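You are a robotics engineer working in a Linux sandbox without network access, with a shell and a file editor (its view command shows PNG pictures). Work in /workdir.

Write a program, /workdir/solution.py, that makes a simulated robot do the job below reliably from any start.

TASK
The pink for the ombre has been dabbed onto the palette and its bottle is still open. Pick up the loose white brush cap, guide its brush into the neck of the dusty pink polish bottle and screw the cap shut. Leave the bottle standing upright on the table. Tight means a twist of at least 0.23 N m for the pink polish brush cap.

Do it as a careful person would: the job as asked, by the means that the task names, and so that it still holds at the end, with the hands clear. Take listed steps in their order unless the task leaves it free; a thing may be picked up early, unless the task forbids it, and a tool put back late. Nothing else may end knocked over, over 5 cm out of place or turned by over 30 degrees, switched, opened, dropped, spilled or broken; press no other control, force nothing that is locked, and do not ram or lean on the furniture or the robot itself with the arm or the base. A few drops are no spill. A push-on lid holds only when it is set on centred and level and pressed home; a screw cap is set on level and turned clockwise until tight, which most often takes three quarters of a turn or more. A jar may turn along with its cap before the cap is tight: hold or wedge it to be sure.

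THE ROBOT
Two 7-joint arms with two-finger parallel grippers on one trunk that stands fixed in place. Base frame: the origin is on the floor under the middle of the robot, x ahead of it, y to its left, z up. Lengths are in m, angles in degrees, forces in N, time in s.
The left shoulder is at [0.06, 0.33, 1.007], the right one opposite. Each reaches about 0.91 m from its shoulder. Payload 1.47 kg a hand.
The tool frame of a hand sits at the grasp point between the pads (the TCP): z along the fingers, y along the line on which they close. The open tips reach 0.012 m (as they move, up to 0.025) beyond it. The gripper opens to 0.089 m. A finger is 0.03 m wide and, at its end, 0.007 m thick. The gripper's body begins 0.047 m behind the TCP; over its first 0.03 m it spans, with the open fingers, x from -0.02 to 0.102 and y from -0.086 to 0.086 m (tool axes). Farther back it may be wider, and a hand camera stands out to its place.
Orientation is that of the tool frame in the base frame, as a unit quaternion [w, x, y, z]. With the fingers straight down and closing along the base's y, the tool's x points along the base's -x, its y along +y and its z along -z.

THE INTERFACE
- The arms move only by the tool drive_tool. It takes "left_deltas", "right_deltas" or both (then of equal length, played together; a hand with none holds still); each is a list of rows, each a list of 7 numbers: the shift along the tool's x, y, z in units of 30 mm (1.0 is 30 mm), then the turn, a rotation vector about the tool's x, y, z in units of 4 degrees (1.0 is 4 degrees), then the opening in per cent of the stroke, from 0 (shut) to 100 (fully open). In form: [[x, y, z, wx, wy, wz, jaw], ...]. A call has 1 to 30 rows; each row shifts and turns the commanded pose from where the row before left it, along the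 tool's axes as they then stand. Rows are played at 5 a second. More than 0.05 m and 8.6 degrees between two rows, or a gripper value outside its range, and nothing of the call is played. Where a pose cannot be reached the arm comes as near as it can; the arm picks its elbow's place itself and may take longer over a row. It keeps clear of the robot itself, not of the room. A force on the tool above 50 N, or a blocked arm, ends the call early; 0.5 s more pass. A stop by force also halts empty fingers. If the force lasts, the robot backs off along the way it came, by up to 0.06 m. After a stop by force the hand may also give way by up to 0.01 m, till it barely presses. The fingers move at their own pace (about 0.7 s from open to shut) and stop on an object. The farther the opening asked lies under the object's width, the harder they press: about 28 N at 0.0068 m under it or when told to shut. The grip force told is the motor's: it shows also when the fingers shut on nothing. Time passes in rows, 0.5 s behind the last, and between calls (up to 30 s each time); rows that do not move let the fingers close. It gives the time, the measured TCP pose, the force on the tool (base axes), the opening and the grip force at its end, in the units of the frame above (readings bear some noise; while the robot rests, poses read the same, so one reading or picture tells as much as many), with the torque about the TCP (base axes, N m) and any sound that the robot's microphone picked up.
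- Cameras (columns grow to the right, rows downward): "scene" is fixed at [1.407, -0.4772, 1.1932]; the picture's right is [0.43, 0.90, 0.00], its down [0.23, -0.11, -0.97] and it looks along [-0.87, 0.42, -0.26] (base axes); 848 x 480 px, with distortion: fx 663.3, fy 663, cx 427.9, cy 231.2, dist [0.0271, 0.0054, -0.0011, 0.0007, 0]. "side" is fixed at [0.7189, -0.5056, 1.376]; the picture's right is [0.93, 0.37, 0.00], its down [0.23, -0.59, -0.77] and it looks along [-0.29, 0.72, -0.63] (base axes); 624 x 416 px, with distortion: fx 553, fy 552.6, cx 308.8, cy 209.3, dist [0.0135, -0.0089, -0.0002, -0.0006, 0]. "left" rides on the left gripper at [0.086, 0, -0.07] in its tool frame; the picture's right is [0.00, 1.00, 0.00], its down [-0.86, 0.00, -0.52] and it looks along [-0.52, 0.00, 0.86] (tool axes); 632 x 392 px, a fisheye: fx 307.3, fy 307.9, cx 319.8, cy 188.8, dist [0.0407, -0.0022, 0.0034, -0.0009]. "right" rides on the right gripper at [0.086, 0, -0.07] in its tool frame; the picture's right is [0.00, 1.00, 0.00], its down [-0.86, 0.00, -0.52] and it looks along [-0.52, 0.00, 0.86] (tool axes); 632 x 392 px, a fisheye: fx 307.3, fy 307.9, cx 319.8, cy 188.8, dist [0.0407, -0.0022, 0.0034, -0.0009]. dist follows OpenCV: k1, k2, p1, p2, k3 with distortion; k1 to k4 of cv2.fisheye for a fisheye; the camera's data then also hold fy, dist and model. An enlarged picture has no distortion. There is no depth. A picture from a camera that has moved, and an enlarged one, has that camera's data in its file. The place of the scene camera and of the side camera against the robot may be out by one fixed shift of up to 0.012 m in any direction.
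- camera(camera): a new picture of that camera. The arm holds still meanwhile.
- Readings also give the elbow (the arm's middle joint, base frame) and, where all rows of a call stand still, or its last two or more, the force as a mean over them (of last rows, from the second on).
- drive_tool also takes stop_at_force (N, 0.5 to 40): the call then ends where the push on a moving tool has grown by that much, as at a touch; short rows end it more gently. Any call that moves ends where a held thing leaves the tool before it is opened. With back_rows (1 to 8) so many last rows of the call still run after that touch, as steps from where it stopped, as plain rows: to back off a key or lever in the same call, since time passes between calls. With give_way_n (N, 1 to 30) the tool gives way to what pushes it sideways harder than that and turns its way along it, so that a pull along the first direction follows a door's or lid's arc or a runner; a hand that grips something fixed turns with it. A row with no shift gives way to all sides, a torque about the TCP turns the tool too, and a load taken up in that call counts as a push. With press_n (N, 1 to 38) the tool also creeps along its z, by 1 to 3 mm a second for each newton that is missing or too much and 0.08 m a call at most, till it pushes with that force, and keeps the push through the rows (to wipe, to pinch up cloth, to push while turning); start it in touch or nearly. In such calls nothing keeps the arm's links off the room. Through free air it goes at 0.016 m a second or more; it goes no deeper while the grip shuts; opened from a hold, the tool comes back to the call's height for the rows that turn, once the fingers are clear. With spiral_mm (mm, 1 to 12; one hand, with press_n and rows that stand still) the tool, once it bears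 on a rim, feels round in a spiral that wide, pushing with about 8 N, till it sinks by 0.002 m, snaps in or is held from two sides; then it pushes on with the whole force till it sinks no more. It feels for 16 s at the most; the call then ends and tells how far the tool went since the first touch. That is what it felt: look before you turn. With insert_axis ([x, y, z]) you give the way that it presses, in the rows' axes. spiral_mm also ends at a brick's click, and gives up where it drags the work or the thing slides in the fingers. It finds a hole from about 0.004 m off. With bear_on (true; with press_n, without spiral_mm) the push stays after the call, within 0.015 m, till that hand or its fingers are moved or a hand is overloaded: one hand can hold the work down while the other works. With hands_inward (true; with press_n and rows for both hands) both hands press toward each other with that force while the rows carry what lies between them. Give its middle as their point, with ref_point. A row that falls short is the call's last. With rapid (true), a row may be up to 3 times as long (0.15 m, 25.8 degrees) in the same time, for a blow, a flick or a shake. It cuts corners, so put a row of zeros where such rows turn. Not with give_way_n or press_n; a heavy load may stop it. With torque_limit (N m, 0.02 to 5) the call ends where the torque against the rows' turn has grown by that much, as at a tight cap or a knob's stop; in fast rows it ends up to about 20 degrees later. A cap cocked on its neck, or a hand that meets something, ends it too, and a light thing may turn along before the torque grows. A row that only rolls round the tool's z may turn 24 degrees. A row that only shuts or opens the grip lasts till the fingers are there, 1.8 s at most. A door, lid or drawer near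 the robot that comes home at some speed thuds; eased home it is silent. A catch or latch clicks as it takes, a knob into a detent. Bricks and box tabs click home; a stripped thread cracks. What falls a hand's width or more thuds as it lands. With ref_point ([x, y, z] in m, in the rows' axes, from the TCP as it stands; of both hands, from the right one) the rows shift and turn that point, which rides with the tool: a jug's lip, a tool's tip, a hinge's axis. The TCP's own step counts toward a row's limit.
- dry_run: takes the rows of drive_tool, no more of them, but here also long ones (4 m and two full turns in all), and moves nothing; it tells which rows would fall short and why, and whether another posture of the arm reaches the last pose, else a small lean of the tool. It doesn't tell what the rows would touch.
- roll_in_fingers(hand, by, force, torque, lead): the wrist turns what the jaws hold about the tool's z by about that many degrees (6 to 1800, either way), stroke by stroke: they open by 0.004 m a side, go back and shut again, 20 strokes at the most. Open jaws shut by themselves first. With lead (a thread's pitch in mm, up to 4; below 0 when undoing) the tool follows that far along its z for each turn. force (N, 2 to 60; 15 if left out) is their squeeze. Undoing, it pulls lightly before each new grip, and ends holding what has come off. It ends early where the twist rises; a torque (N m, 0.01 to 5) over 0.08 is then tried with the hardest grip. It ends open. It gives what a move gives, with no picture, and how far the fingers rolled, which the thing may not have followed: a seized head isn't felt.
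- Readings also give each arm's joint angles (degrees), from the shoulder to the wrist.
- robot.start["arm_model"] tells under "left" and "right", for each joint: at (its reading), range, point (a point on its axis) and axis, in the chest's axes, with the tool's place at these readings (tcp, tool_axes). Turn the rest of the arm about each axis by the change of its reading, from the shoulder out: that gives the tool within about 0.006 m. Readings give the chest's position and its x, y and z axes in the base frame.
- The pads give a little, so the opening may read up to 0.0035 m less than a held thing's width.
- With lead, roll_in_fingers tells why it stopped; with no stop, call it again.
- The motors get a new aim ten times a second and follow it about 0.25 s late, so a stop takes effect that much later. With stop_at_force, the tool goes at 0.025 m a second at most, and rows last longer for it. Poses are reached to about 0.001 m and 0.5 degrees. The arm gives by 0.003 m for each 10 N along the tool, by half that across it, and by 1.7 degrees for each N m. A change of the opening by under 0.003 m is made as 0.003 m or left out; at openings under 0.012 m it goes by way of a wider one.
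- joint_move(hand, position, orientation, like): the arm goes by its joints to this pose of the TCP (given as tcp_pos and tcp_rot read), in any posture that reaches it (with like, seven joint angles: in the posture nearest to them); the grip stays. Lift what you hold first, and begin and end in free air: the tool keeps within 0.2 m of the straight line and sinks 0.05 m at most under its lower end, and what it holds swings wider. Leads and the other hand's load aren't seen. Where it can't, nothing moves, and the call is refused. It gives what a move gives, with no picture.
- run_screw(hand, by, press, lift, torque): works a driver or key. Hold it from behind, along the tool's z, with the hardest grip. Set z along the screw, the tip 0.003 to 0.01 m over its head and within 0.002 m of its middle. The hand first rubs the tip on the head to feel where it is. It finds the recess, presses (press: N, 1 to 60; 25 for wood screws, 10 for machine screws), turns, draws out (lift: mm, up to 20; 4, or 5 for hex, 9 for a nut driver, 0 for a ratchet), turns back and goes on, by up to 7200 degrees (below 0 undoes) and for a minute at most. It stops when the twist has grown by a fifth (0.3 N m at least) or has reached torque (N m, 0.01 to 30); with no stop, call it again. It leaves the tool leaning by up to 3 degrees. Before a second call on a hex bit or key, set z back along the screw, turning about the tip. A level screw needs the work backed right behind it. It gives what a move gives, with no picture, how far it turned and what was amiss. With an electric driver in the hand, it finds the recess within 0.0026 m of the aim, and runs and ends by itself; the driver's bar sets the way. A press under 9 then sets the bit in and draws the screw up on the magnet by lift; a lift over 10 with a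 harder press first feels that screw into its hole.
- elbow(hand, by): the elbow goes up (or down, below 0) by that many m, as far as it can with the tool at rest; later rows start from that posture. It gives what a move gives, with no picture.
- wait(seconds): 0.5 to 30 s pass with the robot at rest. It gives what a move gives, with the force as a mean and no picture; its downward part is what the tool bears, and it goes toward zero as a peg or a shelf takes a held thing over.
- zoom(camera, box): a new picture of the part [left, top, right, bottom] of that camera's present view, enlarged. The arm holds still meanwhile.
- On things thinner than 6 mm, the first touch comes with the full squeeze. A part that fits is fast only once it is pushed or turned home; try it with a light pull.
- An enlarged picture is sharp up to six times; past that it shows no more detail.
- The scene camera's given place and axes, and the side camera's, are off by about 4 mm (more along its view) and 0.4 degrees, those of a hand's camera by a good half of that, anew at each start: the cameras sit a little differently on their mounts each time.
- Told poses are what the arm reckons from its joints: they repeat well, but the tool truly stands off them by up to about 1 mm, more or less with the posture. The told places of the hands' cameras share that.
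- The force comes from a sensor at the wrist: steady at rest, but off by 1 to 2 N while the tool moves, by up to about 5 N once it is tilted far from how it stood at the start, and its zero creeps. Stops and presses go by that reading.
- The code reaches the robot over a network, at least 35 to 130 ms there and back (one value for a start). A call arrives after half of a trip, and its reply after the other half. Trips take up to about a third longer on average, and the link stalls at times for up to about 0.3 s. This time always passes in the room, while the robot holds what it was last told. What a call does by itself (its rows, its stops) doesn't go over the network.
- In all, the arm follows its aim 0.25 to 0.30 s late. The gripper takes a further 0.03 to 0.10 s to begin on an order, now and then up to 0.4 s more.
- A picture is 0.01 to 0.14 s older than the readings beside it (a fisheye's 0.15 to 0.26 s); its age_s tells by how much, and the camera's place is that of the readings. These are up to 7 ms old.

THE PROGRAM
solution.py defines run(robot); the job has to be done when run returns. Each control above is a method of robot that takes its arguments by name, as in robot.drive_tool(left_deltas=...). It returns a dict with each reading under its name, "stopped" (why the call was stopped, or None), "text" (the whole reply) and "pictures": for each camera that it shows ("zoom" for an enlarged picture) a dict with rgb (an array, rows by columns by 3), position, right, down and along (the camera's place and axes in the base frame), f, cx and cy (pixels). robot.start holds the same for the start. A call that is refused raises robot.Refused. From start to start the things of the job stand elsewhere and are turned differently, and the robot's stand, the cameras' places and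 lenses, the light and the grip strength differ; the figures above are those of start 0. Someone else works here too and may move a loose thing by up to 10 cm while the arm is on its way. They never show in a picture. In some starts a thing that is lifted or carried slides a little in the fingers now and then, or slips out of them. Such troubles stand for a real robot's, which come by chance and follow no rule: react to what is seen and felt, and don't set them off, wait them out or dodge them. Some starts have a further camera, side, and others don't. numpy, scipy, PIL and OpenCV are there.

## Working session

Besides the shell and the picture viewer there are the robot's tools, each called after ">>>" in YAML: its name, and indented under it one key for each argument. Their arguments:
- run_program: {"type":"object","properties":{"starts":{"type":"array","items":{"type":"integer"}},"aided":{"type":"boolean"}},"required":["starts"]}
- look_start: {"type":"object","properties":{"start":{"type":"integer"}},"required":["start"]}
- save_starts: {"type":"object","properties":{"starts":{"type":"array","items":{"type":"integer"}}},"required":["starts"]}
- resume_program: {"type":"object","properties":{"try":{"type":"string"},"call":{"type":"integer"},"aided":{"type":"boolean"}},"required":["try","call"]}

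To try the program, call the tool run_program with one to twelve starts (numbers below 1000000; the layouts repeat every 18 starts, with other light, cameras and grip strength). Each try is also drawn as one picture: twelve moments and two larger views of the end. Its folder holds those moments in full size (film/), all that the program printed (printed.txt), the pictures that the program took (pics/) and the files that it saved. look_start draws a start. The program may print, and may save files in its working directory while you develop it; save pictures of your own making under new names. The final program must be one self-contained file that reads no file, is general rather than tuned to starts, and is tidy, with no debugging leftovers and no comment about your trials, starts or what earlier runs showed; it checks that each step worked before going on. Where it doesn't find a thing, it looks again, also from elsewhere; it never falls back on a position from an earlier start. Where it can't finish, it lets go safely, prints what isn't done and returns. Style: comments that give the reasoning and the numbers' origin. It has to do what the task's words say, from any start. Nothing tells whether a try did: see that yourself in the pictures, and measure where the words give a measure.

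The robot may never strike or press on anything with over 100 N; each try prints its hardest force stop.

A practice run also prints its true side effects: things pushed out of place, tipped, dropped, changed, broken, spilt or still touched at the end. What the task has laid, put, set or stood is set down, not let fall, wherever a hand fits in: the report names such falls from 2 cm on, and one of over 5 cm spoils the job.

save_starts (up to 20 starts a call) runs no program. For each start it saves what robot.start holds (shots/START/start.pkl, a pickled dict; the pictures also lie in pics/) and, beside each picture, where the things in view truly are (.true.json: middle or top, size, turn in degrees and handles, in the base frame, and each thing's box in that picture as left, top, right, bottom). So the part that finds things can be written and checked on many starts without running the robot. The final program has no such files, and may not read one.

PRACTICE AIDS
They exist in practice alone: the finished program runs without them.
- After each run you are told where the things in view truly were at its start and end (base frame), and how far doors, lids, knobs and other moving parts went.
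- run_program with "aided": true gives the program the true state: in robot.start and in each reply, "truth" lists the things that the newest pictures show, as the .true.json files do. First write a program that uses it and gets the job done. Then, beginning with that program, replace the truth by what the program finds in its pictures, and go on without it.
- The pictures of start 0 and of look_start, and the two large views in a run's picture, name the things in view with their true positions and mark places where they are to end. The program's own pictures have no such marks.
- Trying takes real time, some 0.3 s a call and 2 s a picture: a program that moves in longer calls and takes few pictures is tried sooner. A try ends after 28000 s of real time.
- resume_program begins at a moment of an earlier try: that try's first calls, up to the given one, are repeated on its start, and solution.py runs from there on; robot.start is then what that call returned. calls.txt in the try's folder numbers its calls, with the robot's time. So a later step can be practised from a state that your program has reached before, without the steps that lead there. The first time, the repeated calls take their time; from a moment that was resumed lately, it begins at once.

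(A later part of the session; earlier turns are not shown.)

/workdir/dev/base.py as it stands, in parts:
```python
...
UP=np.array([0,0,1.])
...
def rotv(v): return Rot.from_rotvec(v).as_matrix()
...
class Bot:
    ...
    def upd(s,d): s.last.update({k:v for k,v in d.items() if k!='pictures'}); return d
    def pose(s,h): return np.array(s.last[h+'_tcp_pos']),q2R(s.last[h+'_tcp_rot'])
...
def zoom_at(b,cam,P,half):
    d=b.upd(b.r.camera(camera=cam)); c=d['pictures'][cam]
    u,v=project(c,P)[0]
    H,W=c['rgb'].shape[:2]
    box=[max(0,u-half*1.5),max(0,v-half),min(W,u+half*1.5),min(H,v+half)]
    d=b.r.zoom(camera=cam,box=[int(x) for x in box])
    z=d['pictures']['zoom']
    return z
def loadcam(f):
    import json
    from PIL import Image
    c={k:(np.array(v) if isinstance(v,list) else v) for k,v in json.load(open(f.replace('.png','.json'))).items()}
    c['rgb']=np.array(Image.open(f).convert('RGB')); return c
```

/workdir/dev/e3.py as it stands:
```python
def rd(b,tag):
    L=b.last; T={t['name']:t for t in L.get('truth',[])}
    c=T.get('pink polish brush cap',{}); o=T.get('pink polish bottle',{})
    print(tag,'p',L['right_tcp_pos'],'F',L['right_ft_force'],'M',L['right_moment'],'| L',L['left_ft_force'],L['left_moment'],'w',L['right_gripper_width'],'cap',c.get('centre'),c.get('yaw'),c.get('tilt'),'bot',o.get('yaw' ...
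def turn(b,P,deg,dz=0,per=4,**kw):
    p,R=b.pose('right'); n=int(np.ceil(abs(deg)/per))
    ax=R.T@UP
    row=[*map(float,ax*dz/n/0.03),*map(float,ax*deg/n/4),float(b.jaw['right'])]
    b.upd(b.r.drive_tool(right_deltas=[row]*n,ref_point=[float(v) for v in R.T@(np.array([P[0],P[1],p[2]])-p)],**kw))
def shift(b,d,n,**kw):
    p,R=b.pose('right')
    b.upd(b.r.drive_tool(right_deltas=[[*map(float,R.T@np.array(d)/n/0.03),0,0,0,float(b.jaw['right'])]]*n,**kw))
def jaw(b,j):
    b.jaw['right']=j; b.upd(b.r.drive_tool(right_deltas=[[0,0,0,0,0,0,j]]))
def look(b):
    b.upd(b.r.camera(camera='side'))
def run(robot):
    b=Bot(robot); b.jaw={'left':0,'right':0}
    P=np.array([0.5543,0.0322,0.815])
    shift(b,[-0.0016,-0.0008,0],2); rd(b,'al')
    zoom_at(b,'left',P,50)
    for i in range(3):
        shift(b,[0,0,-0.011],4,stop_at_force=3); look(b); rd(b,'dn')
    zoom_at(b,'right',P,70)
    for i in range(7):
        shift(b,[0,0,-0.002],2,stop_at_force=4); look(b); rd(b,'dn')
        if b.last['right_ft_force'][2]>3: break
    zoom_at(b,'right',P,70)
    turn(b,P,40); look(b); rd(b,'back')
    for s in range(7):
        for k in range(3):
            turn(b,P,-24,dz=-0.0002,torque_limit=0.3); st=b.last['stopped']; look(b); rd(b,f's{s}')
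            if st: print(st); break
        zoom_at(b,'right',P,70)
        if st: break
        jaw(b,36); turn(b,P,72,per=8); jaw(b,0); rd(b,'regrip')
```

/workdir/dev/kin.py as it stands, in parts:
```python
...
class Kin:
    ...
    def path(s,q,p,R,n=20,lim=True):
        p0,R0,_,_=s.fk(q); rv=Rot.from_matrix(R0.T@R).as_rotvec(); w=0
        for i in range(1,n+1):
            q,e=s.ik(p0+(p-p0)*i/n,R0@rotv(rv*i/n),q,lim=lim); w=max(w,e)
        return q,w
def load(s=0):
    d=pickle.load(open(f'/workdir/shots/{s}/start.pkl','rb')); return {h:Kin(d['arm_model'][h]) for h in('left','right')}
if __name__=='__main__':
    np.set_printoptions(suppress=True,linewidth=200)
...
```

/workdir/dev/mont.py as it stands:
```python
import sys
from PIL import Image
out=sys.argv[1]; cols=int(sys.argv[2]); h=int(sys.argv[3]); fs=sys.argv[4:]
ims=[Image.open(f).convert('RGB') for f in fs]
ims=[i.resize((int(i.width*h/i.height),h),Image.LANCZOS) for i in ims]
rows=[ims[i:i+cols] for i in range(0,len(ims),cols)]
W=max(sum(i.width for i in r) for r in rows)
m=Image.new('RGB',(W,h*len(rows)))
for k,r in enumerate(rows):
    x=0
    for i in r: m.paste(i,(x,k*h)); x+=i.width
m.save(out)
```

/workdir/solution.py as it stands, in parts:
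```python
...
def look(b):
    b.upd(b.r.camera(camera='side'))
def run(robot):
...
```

```bash
cd /workdir; head -30 runs/005_start17/printed.txt | cut -c1-220; ls runs/005_start17/pics/*zoom*.png | wc -l;  python3 dev/mont.py /tmp/a.png 5 380 $(ls runs/005_start17/pics/*zoom*.png | tail -10)
```

```text
al p [0.5482, 0.0157, 0.8807] F [1.3, 0.9, -0.7] M [-0.05, 0.1, 0.07] | L [-0.2, 0.1, -0.2] [-0.03, -0.01, 0.0] w 0.0235 cap [0.555, 0.032, 0.853] 70.0 1 bot 107.0 0 None []
dn p [0.5485, 0.0159, 0.8692] F [1.3, 0.3, -0.8] M [0.02, 0.1, 0.08] | L [-0.3, 0.2, 0.0] [-0.03, -0.01, -0.01] w 0.0235 cap [0.555, 0.032, 0.842] 70.0 1 bot 107.0 0 None []
dn p [0.5484, 0.0156, 0.8585] F [1.1, 0.6, -0.8] M [0.0, 0.07, 0.06] | L [-0.3, 0.1, -0.3] [-0.02, -0.01, 0.0] w 0.0235 cap [0.554, 0.032, 0.831] 70.0 1 bot 107.0 0 None []
dn p [0.5482, 0.0157, 0.8474] F [1.6, 0.9, -0.9] M [-0.04, 0.12, 0.1] | L [-0.2, 0.2, -0.2] [-0.03, -0.01, 0.0] w 0.0235 cap [0.554, 0.032, 0.82] 70.0 1 bot 107.0 0 None []
dn p [0.5485, 0.0157, 0.8451] F [1.4, 0.5, -0.9] M [0.03, 0.11, 0.09] | L [-0.3, 0.1, -0.2] [-0.03, -0.01, 0.0] w 0.0235 cap [0.554, 0.032, 0.818] 70.0 1 bot 107.0 0 None []
dn p [0.5485, 0.0158, 0.8428] F [1.4, 0.7, -0.8] M [-0.02, 0.11, 0.08] | L [-0.3, 0.2, -0.4] [-0.05, -0.01, -0.01] w 0.0235 cap [0.554, 0.032, 0.815] 70.0 1 bot 107.0 0 None []
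dn p [0.5484, 0.0157, 0.8418] F [1.1, 0.5, -0.9] M [0.02, 0.07, 0.07] | L [-0.2, 0.0, -0.4] [-0.04, -0.02, 0.0] w 0.0235 cap [0.554, 0.032, 0.814] 70.0 1 bot 107.0 0 None []
dn p [0.5485, 0.0159, 0.8395] F [1.5, 0.8, -0.8] M [-0.01, 0.13, 0.09] | L [-0.1, 0.0, -0.3] [-0.02, -0.01, 0.0] w 0.0235 cap [0.554, 0.032, 0.812] 70.0 1 bot 107.0 0 None []
dn p [0.5483, 0.0161, 0.8374] F [1.5, 0.7, -0.8] M [-0.02, 0.12, 0.09] | L [-0.2, 0.0, -0.3] [-0.03, -0.02, 0.0] w 0.0235 cap [0.554, 0.032, 0.81] 70.0 1 bot 107.0 0 None []
dn p [0.5485, 0.016, 0.8351] F [1.6, 0.8, -0.8] M [-0.04, 0.13, 0.09] | L [-0.1, 0.0, -0.3] [-0.03, -0.01, -0.01] w 0.0235 cap [0.554, 0.032, 0.808] 70.0 1 bot 107.0 0 None []
dn p [0.5481, 0.0166, 0.8338] F [1.4, 1.2, -1.2] M [-0.03, 0.12, 0.08] | L [-0.1, 0.0, 0.0] [-0.05, 0.0, 0.0] w 0.0235 cap [0.554, 0.033, 0.806] 70.0 0 bot 107.0 0 None []
back p [0.5599, 0.0156, 0.8335] F [1.1, -0.9, -0.5] M [-0.03, -0.07, -0.3] | L [-1.1, 0.9, 0.3] [-0.01, -0.03, 0.24] w 0.0241 cap [0.553, 0.035, 0.806] 92.0 0 bot 126.0 0 None []
s0 p [0.5521, 0.0154, 0.8336] F [1.8, -1.3, -0.4] M [-0.01, 0.07, 0.06] | L [-0.7, 1.9, -0.2] [-0.04, -0.04, -0.04] w 0.0241 cap [0.553, 0.035, 0.806] 69.0 0 bot 125.0 0 None []
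s0 p [0.5449, 0.0177, 0.8335] F [-0.2, -1.1, -0.1] M [-0.12, 0.13, 0.11] | L [1.7, 2.3, -0.2] [-0.03, 0.07, 0.01] w 0.0241 cap [0.554, 0.035, 0.806] 44.0 1 bot 125.0 1 None []
s0 p [0.5388, 0.0224, 0.8334] F [-0.4, -0.5, -0.8] M [-0.12, 0.13, 0.03] | L [2.2, 1.7, -0.2] [-0.03, 0.09, -0.01] w 0.0241 cap [0.555, 0.035, 0.806] 20.0 1 bot 125.0 1 None []
regrip p [0.5596, 0.016, 0.8333] F [1.4, -0.2, -0.3] M [0.09, -0.05, -0.03] | L [-1.7, -0.6, 0.3] [-0.01, -0.05, -0.01] w 0.0235 cap [0.553, 0.034, 0.806] 20.0 0 bot 125.0 0 None []
s1 p [0.552, 0.0149, 0.833] F [1.6, 0.5, -0.4] M [0.03, 0.13, 0.09] | L [-0.8, -0.6, 0.0] [0.04, -0.06, -0.03] w 0.0235 cap [0.553, 0.034, 0.805] -4.0 0 bot 125.0 0 None []
s1 p [0.5454, 0.0174, 0.8332] F [0.0, 1.1, -0.9] M [-0.02, 0.26, 0.15] | L [2.0, -0.2, 0.1] [-0.03, 0.02, 0.03] w 0.0235 cap [0.554, 0.034, 0.806] -28.0 0 bot 125.0 0 None []
s1 p [0.5398, 0.0224, 0.8328] F [-1.0, 1.1, -1.3] M [0.1, 0.27, 0.11] | L [2.9, 0.3, 0.2] [-0.22, 0.0, -0.04] w 0.0235 cap [0.555, 0.034, 0.805] -52.0 0 bot 125.0 1 None []
regrip p [0.5599, 0.0165, 0.8333] F [0.4, -0.4, 0.0] M [0.03, -0.02, -0.01] | L [-0.3, -0.1, 0.2] [-0.03, -0.04, 0.0] w 0.0241 cap [0.554, 0.034, 0.805] -52.0 1 bot 125.0 1 None []
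s2 p [0.5527, 0.0154, 0.8333] F [0.8, -0.2, -0.4] M [-0.05, 0.21, 0.1] | L [0.6, 0.6, 0.3] [-0.02, -0.12, -0.01] w 0.0241 cap [0.554, 0.034, 0.805] -76.0 1 bot 125.0 1 None []
s2 p [0.5461, 0.0175, 0.833] F [-0.7, 0.2, -0.7] M [-0.08, 0.37, 0.11] | L [2.4, 0.8, -0.2] [0.02, -0.15, 0.06] w 0.0241 cap [0.554, 0.034, 0.805] -100.0 1 bot 125.0 1 None []
s2 p [0.5402, 0.0225, 0.8331] F [-0.6, 0.5, -1.0] M [-0.06, 0.36, 0.09] | L [2.4, 0.8, 0.5] [-0.08, -0.11, -0.05] w 0.0241 cap [0.554, 0.034, 0.805] -124.0 1 bot 125.0 1 None []
regrip p [0.5598, 0.0171, 0.8337] F [0.1, 0.0, 0.1] M [0.05, -0.03, -0.01] | L [-0.5, 0.1, 0.2] [-0.05, -0.03, 0.01] w 0.0241 cap [0.554, 0.033, 0.805] -124.0 1 bot 124.0 1 None []
s3 p [0.553, 0.0159, 0.8334] F [0.3, 0.0, -0.5] M [0.05, 0.15, 0.13] | L [0.8, 0.5, -0.3] [-0.05, -0.04, 0.01] w 0.0241 cap [0.554, 0.033, 0.805] -148.0 1 bot 124.0 1 None []
s3 p [0.5463, 0.018, 0.8333] F [0.6, 0.6, -0.9] M [-0.04, 0.21, 0.14] | L [1.4, 0.4, 0.1] [-0.07, 0.0, 0.0] w 0.0241 cap [0.554, 0.033, 0.804] -172.0 1 bot 124.0 1 None []
s3 p [0.5409, 0.0225, 0.8331] F [0.2, 0.6, -1.1] M [-0.1, 0.25, 0.04] | L [1.7, 1.0, 0.7] [-0.04, -0.02, 0.0] w 0.0241 cap [0.554, 0.034, 0.804] 164.0 1 bot 124.0 1 None []
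regrip p [0.5601, 0.0174, 0.8336] F [-0.1, -0.5, -0.3] M [0.03, -0.02, 0.01] | L [-0.1, 0.0, 0.3] [-0.02, -0.01, 0.02] w 0.0241 cap [0.554, 0.033, 0.804] 164.0 1 bot 124.0 1 None []
s4 p [0.5532, 0.0163, 0.8331] F [-0.1, 0.0, -0.6] M [0.0, 0.16, 0.11] | L [0.8, 0.5, 0.2] [0.0, -0.08, 0.04] w 0.0241 cap [0.554, 0.033, 0.804] 140.0 1 bot 124.0 1 None []
s4 p [0.5463, 0.0176, 0.8333] F [0.1, 0.7, -0.8] M [-0.12, 0.39, 0.16] | L [1.7, 0.1, 0.3] [0.03, -0.15, 0.03] w 0.0241 cap [0.554, 0.033, 0.804] 116.0 1 bot 124.0 1 None []
10
```

View /tmp/a.png

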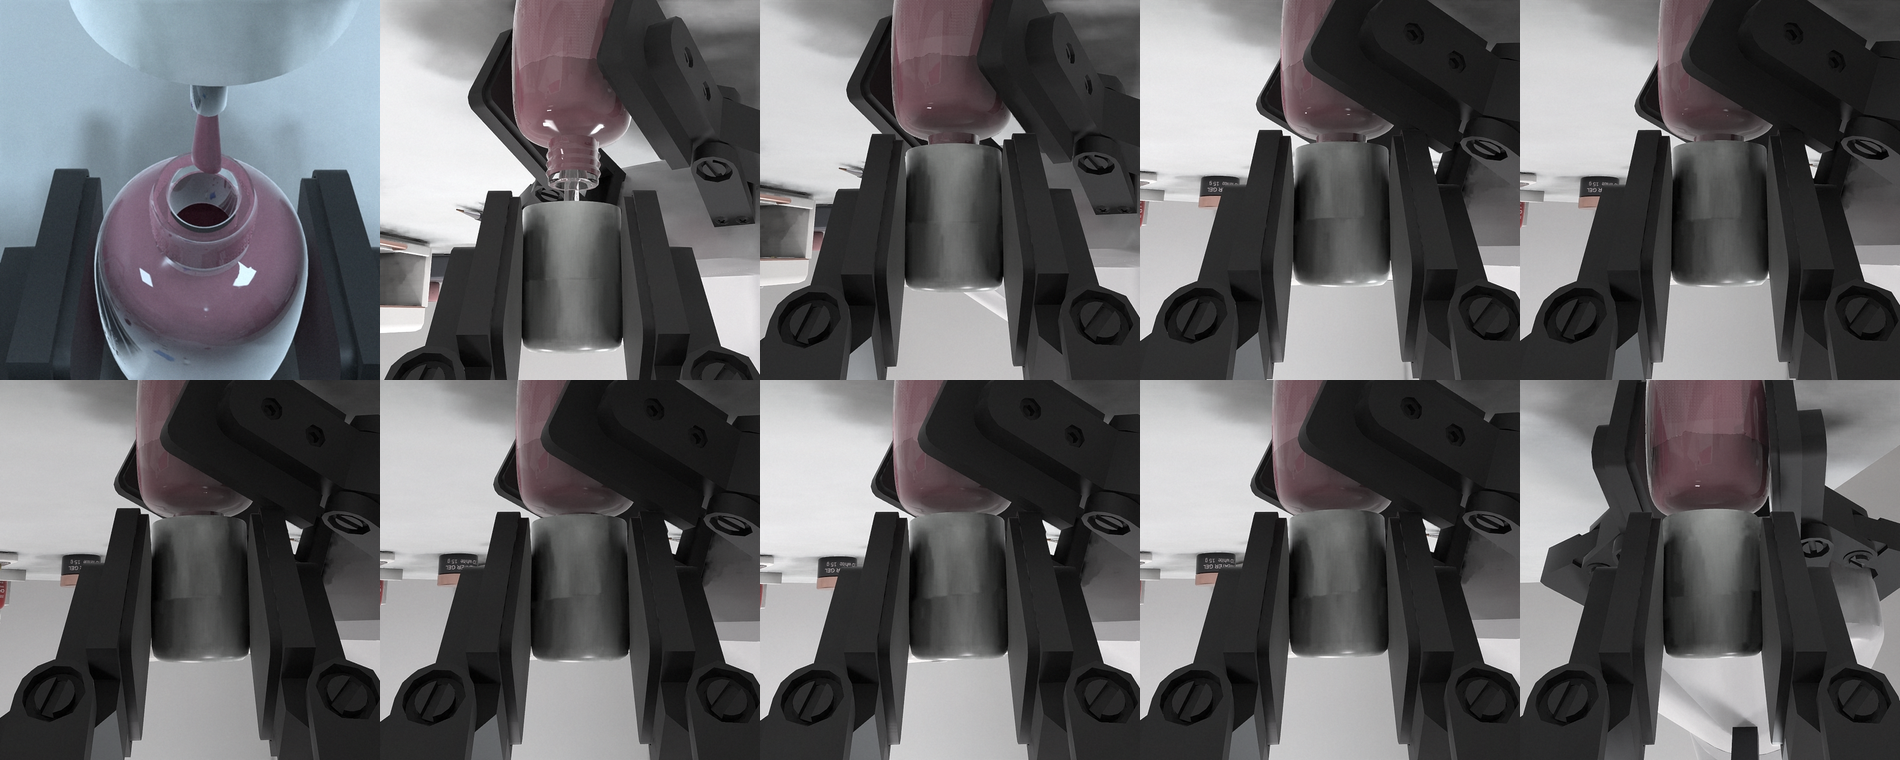

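```bash
cd /workdir; tail -9 runs/005_start17/calls.txt; python3 - <<'E'
s=open('/workdir/dev/e3.py').read()
s=s[:s.index('def run(robot)')]
s+='''
def mz(L,h,P):
    p=np.array(L[h+'_tcp_pos']); return float((np.array(L[h+'_moment'])+np.cross(p-P,L[h+'_ft_force']))[2])
def run(robot):
    b=Bot(robot); b.jaw={'left':0,'right':0}
    P=np.array([0.5540,0.0335,0.815])
    for k in range(22):
        if k: turn(b,P,-1.5 if k<16 else -4)
        a=(mz(b.last,'right',P),mz(b.last,'left',P))
        b.upd(robot.wait(seconds=0.5)); L=b.last
        c=(mz(L,'right',P),mz(L,'left',P)); look(b)
        T={t['name']:t for t in b.last.get('truth',[])}
        z=b.pose('right')[1][:,2]
        print(k,round(np.degrees(np.arctan2(z[1],z[0])),1),np.round(a,3),np.round(c,3),T['pink polish brush cap']['yaw'],T['pink polish bottle']['yaw'],L['right_ft_force'],L['left_ft_force'],L['right_grasp_force'],L['left_grasp_force'],L['right_gripper_width'],L['left_gripper_width'])
    print(L['text'])
    jaw(b,40); rd(b,'open')
'''
open('/workdir/dev/e4.py','w').write(s)
E
cat dev/base.py dev/e4.py > solution.py
```

```text
118 105.4 s camera
119 105.5 s zoom
120 106.5 s drive_tool
121 108.9 s drive_tool
122 109.9 s drive_tool
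123 111.4 s drive_tool
124 111.5 s camera
125 111.6 s camera
126 111.6 s zoom
```

>>> resume_program:
  try: "runs/005_start17"
  call: 122
  aided: true

```text
start 17: the program ran to its end; ended at 154 s after 66 calls; force stops 0; side effects: pink polish is still touched; picture: runs/006_start17/film.png
truly, at the start (base frame, m): pink polish bottle middle [0.555, 0.033, 0.787], turned 107.0 degrees; pink polish brush cap middle [0.71, -0.215, 0.772], turned 90.0 degrees; red nail tip middle [0.775, 0.194, 0.79], turned -170.0 degrees; ombre sponge middle [0.77, -0.225, 0.768]
truly, at the end (base frame, m): pink polish bottle middle [0.554, 0.035, 0.788], turned 120.0 degrees; pink polish brush cap middle [0.554, 0.034, 0.803], turned -8.0 degrees; red nail tip middle [0.775, 0.194, 0.79], turned -170.0 degrees; tip stand middle [0.78, 0.195, 0.775], turned -170.0 degrees; acrylic palette middle [0.8, -0.096, 0.764], turned -82.0 degrees; bare nail tip middle [0.845, 0.2, 0.79], turned 175.0 degrees; ombre sponge middle [0.77, -0.225, 0.768]; tip stand middle [0.85, 0.2, 0.775], turned 175.0 degrees; dotting tool middle [0.723, 0.34, 0.764], turned 179.0 degrees; liner brush middle [0.74, 0.345, 0.764], turned -178.0 degrees; bare nail tip middle [0.962, 0.035, 0.801], turned -179.0 degrees; bare nail tip middle [0.962, 0.069, 0.801], turned 178.0 degrees; bare nail tip middle [0.962, 0.001, 0.801], turned -177.0 degrees; tip stand middle [0.968, 0.035, 0.785], turned -179.0 degrees; stand rail middle [0.968, 0.035, 0.765], turned -90.0 degrees; tip stand middle [0.968, 0.069, 0.785], turned 178.0 degrees
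0.3, 0.7] 27.5 24.9 0.0235 0.0319
1 111.1 [ 0.134 -0.114] [ 0.123 -0.107] 19.0 124.0 [-0.4, -0.2, -0.1] [0.5, 0.6, 0.6] 27.9 25.0 0.0235 0.0319
2 109.9 [ 0.179 -0.125] [ 0.168 -0.134] 18.0 124.0 [0.0, -0.3, 0.0] [0.3, 0.4, 0.7] 28.2 25.0 0.0235 0.0319
3 108.4 [ 0.153 -0.157] [ 0.149 -0.143] 16.0 124.0 [-0.6, -0.4, 0.0] [0.2, 0.1, 0.5] 27.7 24.4 0.0235 0.0319
4 106.7 [ 0.21  -0.182] [ 0.215 -0.196] 15.0 124.0 [-0.3, 0.0, 0.0] [0.5, 0.3, 0.5] 28.0 25.2 0.0235 0.0319
5 105.2 [ 0.242 -0.223] [ 0.231 -0.204] 13.0 124.0 [0.1, -0.1, -0.3] [0.3, 0.3, 0.9] 27.9 25.0 0.0235 0.0319
6 104.1 [ 0.245 -0.222] [ 0.243 -0.244] 12.0 124.0 [-0.4, -0.3, -0.5] [0.3, 0.2, 0.7] 27.8 24.7 0.0235 0.0319
7 102.3 [ 0.25 -0.27] [ 0.241 -0.264] 11.0 124.0 [-0.5, -0.5, -0.7] [0.3, 0.4, 0.5] 28.3 24.3 0.0235 0.0319
8 100.8 [ 0.309 -0.273] [ 0.297 -0.254] 9.0 123.0 [-0.1, -0.6, -0.3] [0.3, 0.4, 0.4] 27.6 24.5 0.0235 0.0319
9 99.6 [ 0.367 -0.301] [ 0.356 -0.28 ] 8.0 123.0 [0.4, -0.3, -0.5] [0.0, 0.0, 1.7] 27.7 24.5 0.0235 0.0319
10 98.1 [ 0.375 -0.31 ] [ 0.387 -0.293] 7.0 123.0 [0.5, -0.4, -0.5] [0.1, 0.7, 1.0] 28.0 24.9 0.0235 0.0319
11 96.3 [ 0.39  -0.336] [ 0.356 -0.314] 5.0 123.0 [-0.2, -0.5, -0.3] [0.3, 0.2, 0.4] 28.6 24.4 0.0235 0.0319
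12 94.8 [ 0.402 -0.344] [ 0.388 -0.332] 4.0 123.0 [-0.1, 0.0, -0.3] [0.1, 0.2, 0.4] 27.7 24.9 0.0235 0.0319
13 93.8 [ 0.422 -0.345] [ 0.4   -0.354] 3.0 122.0 [0.6, 0.4, -0.7] [-0.5, -0.3, 0.6] 27.8 24.7 0.0235 0.0319
14 92.0 [ 0.46  -0.357] [ 0.461 -0.37 ] 2.0 122.0 [0.7, 0.6, -0.5] [0.0, 0.0, 0.4] 27.8 25.0 0.0235 0.0319
15 90.6 [ 0.485 -0.392] [ 0.466 -0.403] 0.0 122.0 [1.0, 0.4, -0.6] [-0.6, -0.1, 0.7] 27.9 24.5 0.0235 0.0319
16 86.5 [ 0.527 -0.4  ] [ 0.493 -0.384] -3.0 122.0 [0.8, 0.3, -0.5] [0.3, 0.2, 0.4] 27.8 24.5 0.0235 0.0319
17 82.5 [ 0.474 -0.397] [ 0.437 -0.344] -7.0 121.0 [0.5, 0.5, -0.8] [0.3, 0.3, 0.8] 27.7 24.8 0.0235 0.0319
18 78.4 [ 0.523 -0.431] [ 0.527 -0.426] -8.0 119.0 [1.3, 1.0, -0.8] [-0.3, -0.4, 0.7] 28.2 24.8 0.0241 0.0325
19 74.1 [ 0.482 -0.38 ] [ 0.451 -0.354] -8.0 119.0 [-0.5, 0.3, -1.0] [1.9, 0.8, 0.3] 28.1 25.0 0.0241 0.0325
20 70.7 [ 0.417 -0.339] [ 0.41  -0.348] -8.0 119.0 [-0.8, -0.5, -0.9] [2.1, 1.4, 0.2] 28.6 24.9 0.0241 0.0325
21 66.4 [ 0.379 -0.311] [ 0.356 -0.323] -8.0 119.0 [-1.0, -0.3, -0.8] [2.4, 1.8, 0.2] 27.9 25.1 0.0241 0.0325
taken
open p [0.5475, 0.0192, 0.8327] F [1.3, 1.2, -1.3] M [-0.01, 0.06, 0.05] | L [-0.4, -0.3, 0.2] [-0.01, -0.02, 0.02] w 0.036 cap [0.554, 0.034, 0.803] -8.0 1 bot 120.0 1 None []
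```

```bash
cd /workdir
python3 - <<'E'
s=open('/workdir/dev/e3.py').read()
s=s[:s.index('def run(robot)')]
s+='''
def run(robot):
    b=Bot(robot); b.jaw={'left':0,'right':0}
    shift(b,[-0.0016,-0.0008,0],2)
    p0,R0=b.pose('right')
    P=np.array([0.5543,0.0322,0.815])
    rim0=np.array([P[0],P[1],0.853-0.0335+0.0345]); rim_t=R0.T@(rim0-p0)
    def go(rim,R,**kw):
        rows=b.rows('right',rim-R@rim_t,R,0,step=kw.pop('step',0.004),turn=3)
        b.upd(robot.drive_tool(right_deltas=rows,**kw))
    for off,tilt in MODE:
        R=rotv(np.array([0,np.radians(tilt),0]))@R0; a=R@R0.T@-UP
        m=P+[off,0,0]
        go(m-a*0.038,R); go(m-a*0.004,R,stop_at_force=4); look(b); rd(b,f'A {off} {tilt}')
        go(m+a*0.002,R,stop_at_force=4,step=0.001); look(b); rd(b,f'B {off} {tilt}')
        if not b.last['stopped']:
            go(m+a*0.012,R,stop_at_force=5,step=0.001); look(b); rd(b,f'C {off} {tilt}')
        p,R1=b.pose('right'); z=(p+R1@rim_t)[2]; print('rim z',z)
        if z<0.8075: break
        go(m-a*0.038,R,stop_at_force=8)
    turn(b,P,-30);look(b); rd(b,'turned')
    shift(b,[0,0,0.002],2,stop_at_force=3);look(b); rd(b,'pull')
'''
open('/workdir/dev/e5.py','w').write(s)
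E
(cat dev/base.py; echo "MODE=[(0.004,0),(0.003,0),(0.0022,0),(0.0015,0),(0.001,0),(0,0)]"; cat dev/e5.py) > solution.py
```

```text
(no output)
```

>>> resume_program:
  try: "runs/004_start17"
  call: 27
  aided: true

```text
start 17: the program crashed; ended at 33 s after 5 calls; force stops 0; side effects: pink polish is still touched; pink polish/cap is still touched; picture: runs/007_start17/film.png
truly, at the start (base frame, m): pink polish bottle middle [0.555, 0.033, 0.787], turned 107.0 degrees; pink polish brush cap middle [0.71, -0.215, 0.772], turned 90.0 degrees; red nail tip middle [0.775, 0.194, 0.79], turned -170.0 degrees; ombre sponge middle [0.77, -0.225, 0.768]
truly, at the end (base frame, m): pink polish bottle middle [0.554, 0.032, 0.788], turned 107.0 degrees; pink polish brush cap middle [0.558, 0.032, 0.848], turned 70.0 degrees; red nail tip middle [0.775, 0.194, 0.79], turned -170.0 degrees; tip stand middle [0.78, 0.195, 0.775], turned -170.0 degrees; acrylic palette middle [0.8, -0.096, 0.764], turned -82.0 degrees; bare nail tip middle [0.845, 0.2, 0.79], turned 175.0 degrees; tip stand middle [0.85, 0.2, 0.775], turned 175.0 degrees; ombre sponge middle [0.77, -0.225, 0.768]; dotting tool middle [0.723, 0.34, 0.764], turned 179.0 degrees; liner brush middle [0.74, 0.345, 0.764], turned -178.0 degrees; bare nail tip middle [0.962, 0.035, 0.801], turned -179.0 degrees; bare nail tip middle [0.962, 0.069, 0.801], turned 178.0 degrees; bare nail tip middle [0.962, 0.001, 0.801], turned -177.0 degrees; tip stand middle [0.968, 0.035, 0.785], turned -179.0 degrees; stand rail middle [0.968, 0.035, 0.765], turned -90.0 degrees; tip stand middle [0.968, 0.069, 0.785], turned 178.0 degrees
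A 0.004 0 p [0.5525, 0.016, 0.876] F [1.2, 0.4, 0.0] M [0.0, 0.08, 0.07] | L [-0.4, 0.1, -0.2] [-0.02, -0.02, 0.01] w 0.0235 cap [0.558, 0.032, 0.848] 70.0 1 bot 107.0 0 None []
Traceback (most recent call last):
  File "solution.py", line 113, in run
    go(m+a*0.002,R,stop_at_force=4,step=0.001); look(b); rd(b,f'B {off} {tilt}')
    ~~^^^^^^^^^^^^^^^^^^^^^^^^^^^^^^^^^^^^^^^^
  File "solution.py", line 108, in go
    b.upd(robot.drive_tool(right_deltas=rows,**kw))
          ~~~~~~~~~~~~~~~~^^^^^^^^^^^^^^^^^^^^^^^^
Refused: the rows must be a list of 1 to 30 entries
```

```bash
cd /workdir; python3 - <<'E'
s=open('/workdir/dev/e5.py').read()
s=s.replace("""    b.upd(b.r.camera(camera='side'))""","""    st=b.last['stopped']; b.upd(b.r.camera(camera='side')); b.last['stopped']=st and st[:60]""")
s=s.replace("""rd(b,f'A {off} {tilt}')
""","""rd(b,f'A {off} {tilt}')
        if b.last['stopped']: go(m-a*0.038,R); continue
""")
open('/workdir/dev/e5.py','w').write(s)
E
(cat dev/base.py; echo "MODE=[(0.003,0),(0.0022,0),(0.0015,0),(0.001,0),(0,0)]"; cat dev/e5.py) > solution.py
```

```text
(no output)
```

>>> resume_program:
  try: "runs/004_start17"
  call: 27
  aided: true

```text
start 17: the program ran to its end; ended at 63 s after 31 calls; force stops 0; side effects: pink polish is still touched; pink polish/cap is still touched; picture: runs/008_start17/film.png
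truly, at the start (base frame, m): pink polish bottle middle [0.555, 0.033, 0.787], turned 107.0 degrees; pink polish brush cap middle [0.71, -0.215, 0.772], turned 90.0 degrees; red nail tip middle [0.775, 0.194, 0.79], turned -170.0 degrees; ombre sponge middle [0.77, -0.225, 0.768]
truly, at the end (base frame, m): pink polish bottle middle [0.554, 0.032, 0.788], turned 107.0 degrees; pink polish brush cap middle [0.555, 0.032, 0.852], turned 40.0 degrees; red nail tip middle [0.775, 0.194, 0.79], turned -170.0 degrees; tip stand middle [0.78, 0.195, 0.775], turned -170.0 degrees; acrylic palette middle [0.8, -0.096, 0.764], turned -82.0 degrees; bare nail tip middle [0.845, 0.2, 0.79], turned 175.0 degrees; tip stand middle [0.85, 0.2, 0.775], turned 175.0 degrees; ombre sponge middle [0.77, -0.225, 0.768]; dotting tool middle [0.723, 0.34, 0.764], turned 179.0 degrees; liner brush middle [0.74, 0.345, 0.764], turned -178.0 degrees; bare nail tip middle [0.962, 0.035, 0.801], turned -179.0 degrees; bare nail tip middle [0.962, 0.069, 0.801], turned 178.0 degrees; bare nail tip middle [0.962, 0.001, 0.801], turned -177.0 degrees; tip stand middle [0.968, 0.035, 0.785], turned -179.0 degrees; stand rail middle [0.968, 0.035, 0.765], turned -90.0 degrees; tip stand middle [0.968, 0.069, 0.785], turned 178.0 degrees
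A 0.003 0 p [0.551, 0.0156, 0.8778] F [1.1, 0.4, 0.4] M [-0.03, 0.12, 0.08] | L [-0.1, 0.2, -0.2] [-0.03, -0.01, 0.0] w 0.0235 cap [0.557, 0.032, 0.848] 70.0 2 bot 107.0 0 stopped in row 2 (right hand): the force on the tool changed []
A 0.0022 0 p [0.5506, 0.0157, 0.8776] F [0.9, 0.7, 0.2] M [0.01, 0.11, 0.08] | L [0.0, 0.1, -0.3] [-0.03, -0.01, 0.01] w 0.0235 cap [0.557, 0.032, 0.848] 70.0 2 bot 107.0 0 stopped in row 3 (right hand): the force on the tool changed []
A 0.0015 0 p [0.5499, 0.0154, 0.8456] F [1.3, 0.5, -0.9] M [0.01, 0.09, 0.08] | L [-0.4, 0.1, -0.3] [-0.02, -0.01, 0.01] w 0.0235 cap [0.556, 0.032, 0.816] 70.0 2 bot 107.0 0 None []
B 0.0015 0 p [0.5494, 0.0156, 0.8427] F [1.3, 0.6, -0.4] M [0.01, 0.09, 0.07] | L [-0.3, 0.4, -0.2] [-0.01, -0.02, 0.01] w 0.0235 cap [0.556, 0.032, 0.813] 70.0 2 bot 107.0 0 stopped in row 6 (right hand): the force on the tool changed []
rim z 0.8160188994867539
A 0.001 0 p [0.5491, 0.0159, 0.8456] F [1.3, 0.9, -0.9] M [-0.02, 0.09, 0.07] | L [-0.2, 0.1, -0.3] [-0.02, 0.0, -0.01] w 0.0235 cap [0.555, 0.032, 0.816] 70.0 2 bot 107.0 0 None []
B 0.001 0 p [0.5483, 0.0155, 0.8425] F [1.1, 0.9, -0.6] M [-0.01, 0.07, 0.05] | L [-0.2, 0.3, -0.3] [-0.04, -0.01, -0.02] w 0.0235 cap [0.555, 0.032, 0.813] 70.0 2 bot 107.0 0 stopped in row 6 (right hand): the force on the tool changed []
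rim z 0.8158188994867539
A 0 0 p [0.5487, 0.0155, 0.8459] F [1.4, 0.9, -0.7] M [-0.04, 0.11, 0.08] | L [-0.3, 0.2, -0.3] [-0.03, -0.01, 0.01] w 0.0235 cap [0.555, 0.032, 0.816] 70.0 2 bot 107.0 0 None []
B 0 0 p [0.5476, 0.0153, 0.8422] F [1.5, 0.7, -0.3] M [-0.01, 0.12, 0.1] | L [-0.1, 0.1, -0.2] [-0.02, 0.0, -0.01] w 0.0235 cap [0.554, 0.032, 0.813] 70.0 2 bot 107.0 0 stopped in row 7 (right hand): the force on the tool changed []
rim z 0.8154999999999999
turned p [0.5411, 0.0213, 0.88] F [1.9, 1.4, -1.2] M [-0.08, 0.12, -0.03] | L [0.0, 0.0, -0.3] [-0.04, 0.0, -0.02] w 0.0235 cap [0.555, 0.033, 0.851] 40.0 2 bot 107.0 0 None []
pull p [0.5413, 0.0214, 0.8814] F [2.2, 1.5, -0.9] M [-0.1, 0.17, -0.01] | L [-0.2, 0.0, -0.2] [-0.02, 0.0, -0.01] w 0.0235 cap [0.555, 0.032, 0.852] 40.0 2 bot 107.0 0 None []
```

```bash
cd /workdir; sed -n 28,50p runs/008_start17/calls.txt | tr '\n' ';'; python3 - <<'E'
s=open('/workdir/dev/e5.py').read()
s=s[:s.index('def run(robot)')]
s+='''
def run(robot):
    b=Bot(robot); b.jaw={'left':0,'right':0}
    P=np.array([0.5543,0.0322,0.815])
    look(b); rd(b,'begin')
    zoom_at(b,'left',P,70); zoom_at(b,'right',P,50)
    p,R=b.pose('right')
    d=b.upd(robot.drive_tool(right_deltas=[[0,0,0,0,0,0,0]]*3,press_n=5,spiral_mm=3,insert_axis=[float(v) for v in R.T@-UP]))
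    print([l for l in d['text'].split('\\n') if not l.startswith(('left_','right_','chest'))],d['stopped'])
    look(b); rd(b,'spiral')
    zoom_at(b,'left',P,70); zoom_at(b,'right',P,50)
    turn(b,P,-30);look(b); rd(b,'turned')
    shift(b,[0,0,0.002],2,stop_at_force=3);look(b); rd(b,'pull')
'''
open('/workdir/dev/e6.py','w').write(s)
E
cat dev/base.py dev/e6.py > solution.py
```

```text
28 30.7 s drive_tool;29 31.5 s drive_tool;30 32.5 s drive_tool;31 32.6 s camera;32 33.5 s drive_tool;33 34.3 s drive_tool;34 35.4 s drive_tool;35 35.5 s camera;36 36.3 s drive_tool;37 37.1 s drive_tool;38 39.5 s drive_tool;39 39.5 s camera;40 41.5 s drive_tool;41 41.6 s camera;42 44.2 s drive_tool;43 44.9 s drive_tool;44 47.3 s drive_tool;45 47.4 s camera;46 49.3 s drive_tool;47 49.4 s camera;48 52.0 s drive_tool;49 52.8 s drive_tool;50 55.2 s drive_tool;
```

>>> resume_program:
  try: "runs/008_start17"
  call: 41
  aided: true

```text
start 17: the program ran to its end; ended at 53 s after 15 calls; force stops 0; side effects: pink polish is still touched; pink polish/cap is still touched; picture: runs/009_start17/film.png
truly, at the start (base frame, m): pink polish bottle middle [0.555, 0.033, 0.787], turned 107.0 degrees; pink polish brush cap middle [0.71, -0.215, 0.772], turned 90.0 degrees; red nail tip middle [0.775, 0.194, 0.79], turned -170.0 degrees; ombre sponge middle [0.77, -0.225, 0.768]
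truly, at the end (base frame, m): pink polish bottle middle [0.555, 0.034, 0.789], turned 107.0 degrees; pink polish brush cap middle [0.555, 0.035, 0.807], turned 40.0 degrees; red nail tip middle [0.775, 0.194, 0.79], turned -170.0 degrees; tip stand middle [0.78, 0.195, 0.775], turned -170.0 degrees; acrylic palette middle [0.8, -0.096, 0.764], turned -82.0 degrees; bare nail tip middle [0.845, 0.2, 0.79], turned 175.0 degrees; tip stand middle [0.85, 0.2, 0.775], turned 175.0 degrees; ombre sponge middle [0.77, -0.225, 0.768]; dotting tool middle [0.723, 0.34, 0.764], turned 179.0 degrees; liner brush middle [0.74, 0.345, 0.764], turned -178.0 degrees; bare nail tip middle [0.962, 0.035, 0.801], turned -179.0 degrees; bare nail tip middle [0.962, 0.069, 0.801], turned 178.0 degrees; bare nail tip middle [0.962, 0.001, 0.801], turned -177.0 degrees; tip stand middle [0.968, 0.035, 0.785], turned -179.0 degrees; tip stand middle [0.968, 0.069, 0.785], turned 178.0 degrees; stand rail middle [0.968, 0.035, 0.765], turned -90.0 degrees
begin p [0.5501, 0.0161, 0.8405] F [1.7, 0.7, -0.2] M [0.02, 0.12, 0.1] | L [-0.4, 0.2, -0.3] [-0.03, -0.03, 0.0] w 0.0235 cap [0.556, 0.032, 0.813] 70.0 1 bot 107.0 0 None []
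['t: 49.1', "right joints allow a turn about the tool's z of: [100.0, -250.0]", 'the right tool went since the first touch: [-0.003, 0.0022, -0.0066]', 'stopped in row 3 (right hand): it sank and bears again, or is held from two sides; the commanded pose is now the measured one'] stopped in row 3 (right hand): it sank and bears again, or is held from two sides; the commanded pose is now the measured one
spiral p [0.5475, 0.0183, 0.834] F [1.8, -0.1, 0.1] M [-0.07, 0.1, 0.07] | L [-0.5, 0.9, -0.1] [-0.01, 0.02, 0.01] w 0.0235 cap [0.554, 0.034, 0.806] 70.0 1 bot 107.0 1 stopped in row 3 (right hand): it sank and bears again, or i []
turned p [0.5412, 0.0237, 0.8335] F [-0.1, 1.3, -1.8] M [-0.04, 0.1, 0.02] | L [1.7, 0.3, -0.1] [-0.1, 0.09, -0.03] w 0.0235 cap [0.555, 0.035, 0.806] 40.0 1 bot 107.0 1 None []
pull p [0.5414, 0.0239, 0.8346] F [0.0, 0.8, -4.1] M [-0.08, 0.14, 0.03] | L [1.9, 0.7, 2.4] [-0.13, 0.12, -0.01] w 0.0235 cap [0.555, 0.035, 0.807] 40.0 1 bot 107.0 1 None []
```

```bash
cd /workdir
cat > dev/c1.py <<'E'
import sys; sys.path.insert(0,'/workdir/dev')
from base import *
import json,glob
def bal(rgb):
    im=cv2.GaussianBlur(rgb.astype(np.float32),(0,0),0.8)
    px=im[::4,::4].reshape(-1,3); lum=px.min(1)
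    ok=px.max(1)<250
    px=px[ok]; lum=lum[ok]
    w=np.median(px[lum>=np.percentile(lum,60)],0)
    return im/w,w
if __name__=='__main__':
  rows=[]
  for s in range(18):
    for cam in('scene','side','left','right'):
        f=f'/workdir/shots/{s}/pics/000_{cam}.png'; c=loadcam(f)
        t=[t for t in json.load(open(f.replace('.png','.true.json')))['things'] if t['name']=='pink polish bottle' and 'box' in t]
        if not t: continue
        l,tp,r,bt=t[0]['box']; im,w=bal(c['rgb'])
        p=im[(tp+bt)//2-3:(tp+bt)//2+4,(l+r)//2-3:(l+r)//2+4].reshape(-1,3); m=np.median(p,0)
        rows.append([*m,(m[0]-m[1])/(m[0]+m[1]),(m[2]-m[1])/(m[0]-m[1]),r-l,*w])
  rows=np.array(rows); np.set_printoptions(suppress=True,precision=2)
  print(np.percentile(rows,[0,5,25,50,75,95,100],axis=0))
  # profile from the side zoom
  c=loadcam('/workdir/runs/003_start0/pics/005_zoom.png'); im,w=bal(c['rgb'])
  red=(im[...,0]-im[...,1])/(im[...,0]+im[...,1]+0.05)
  outs=[]
  for f in ['003_start0/pics/005','004_start17/pics/003','004_start17/pics/007','004_start17/pics/011','004_start17/pics/020','004_start17/pics/033','004_start17/pics/035','003_start0/pics/011']:
    c=loadcam(f'/workdir/runs/{f}_zoom.png'); im,w=bal(c['rgb'])
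    red=(im[...,0]-im[...,1])/(im[...,0]+im[...,1]+0.1)
    outs.append(cv2.resize(cv2.applyColorMap(np.clip(red*255/0.4,0,255).astype(np.uint8),cv2.COLORMAP_JET),(450,450)))
  cv2.imwrite('/tmp/a.png',np.vstack([np.hstack(outs[:4]),np.hstack(outs[4:])]))
E
python3 dev/c1.py
```

```text
[[  0.57   0.41   0.45   0.12   0.16  13.   149.26 155.11 151.67]
 [  0.62   0.44   0.47   0.16   0.17  17.4  166.91 165.39 161.  ]
 [  0.65   0.47   0.5    0.16   0.2   23.   179.65 184.44 176.35]
 [  0.7    0.5    0.54   0.17   0.21  29.   189.37 189.4  189.36]
 [  0.76   0.54   0.59   0.17   0.23  31.   206.05 205.01 199.92]
 [  0.83   0.58   0.64   0.18   0.26  36.6  227.06 228.81 230.27]
 [  0.87   0.63   0.68   0.19   0.3   42.   232.27 233.89 241.42]]
```

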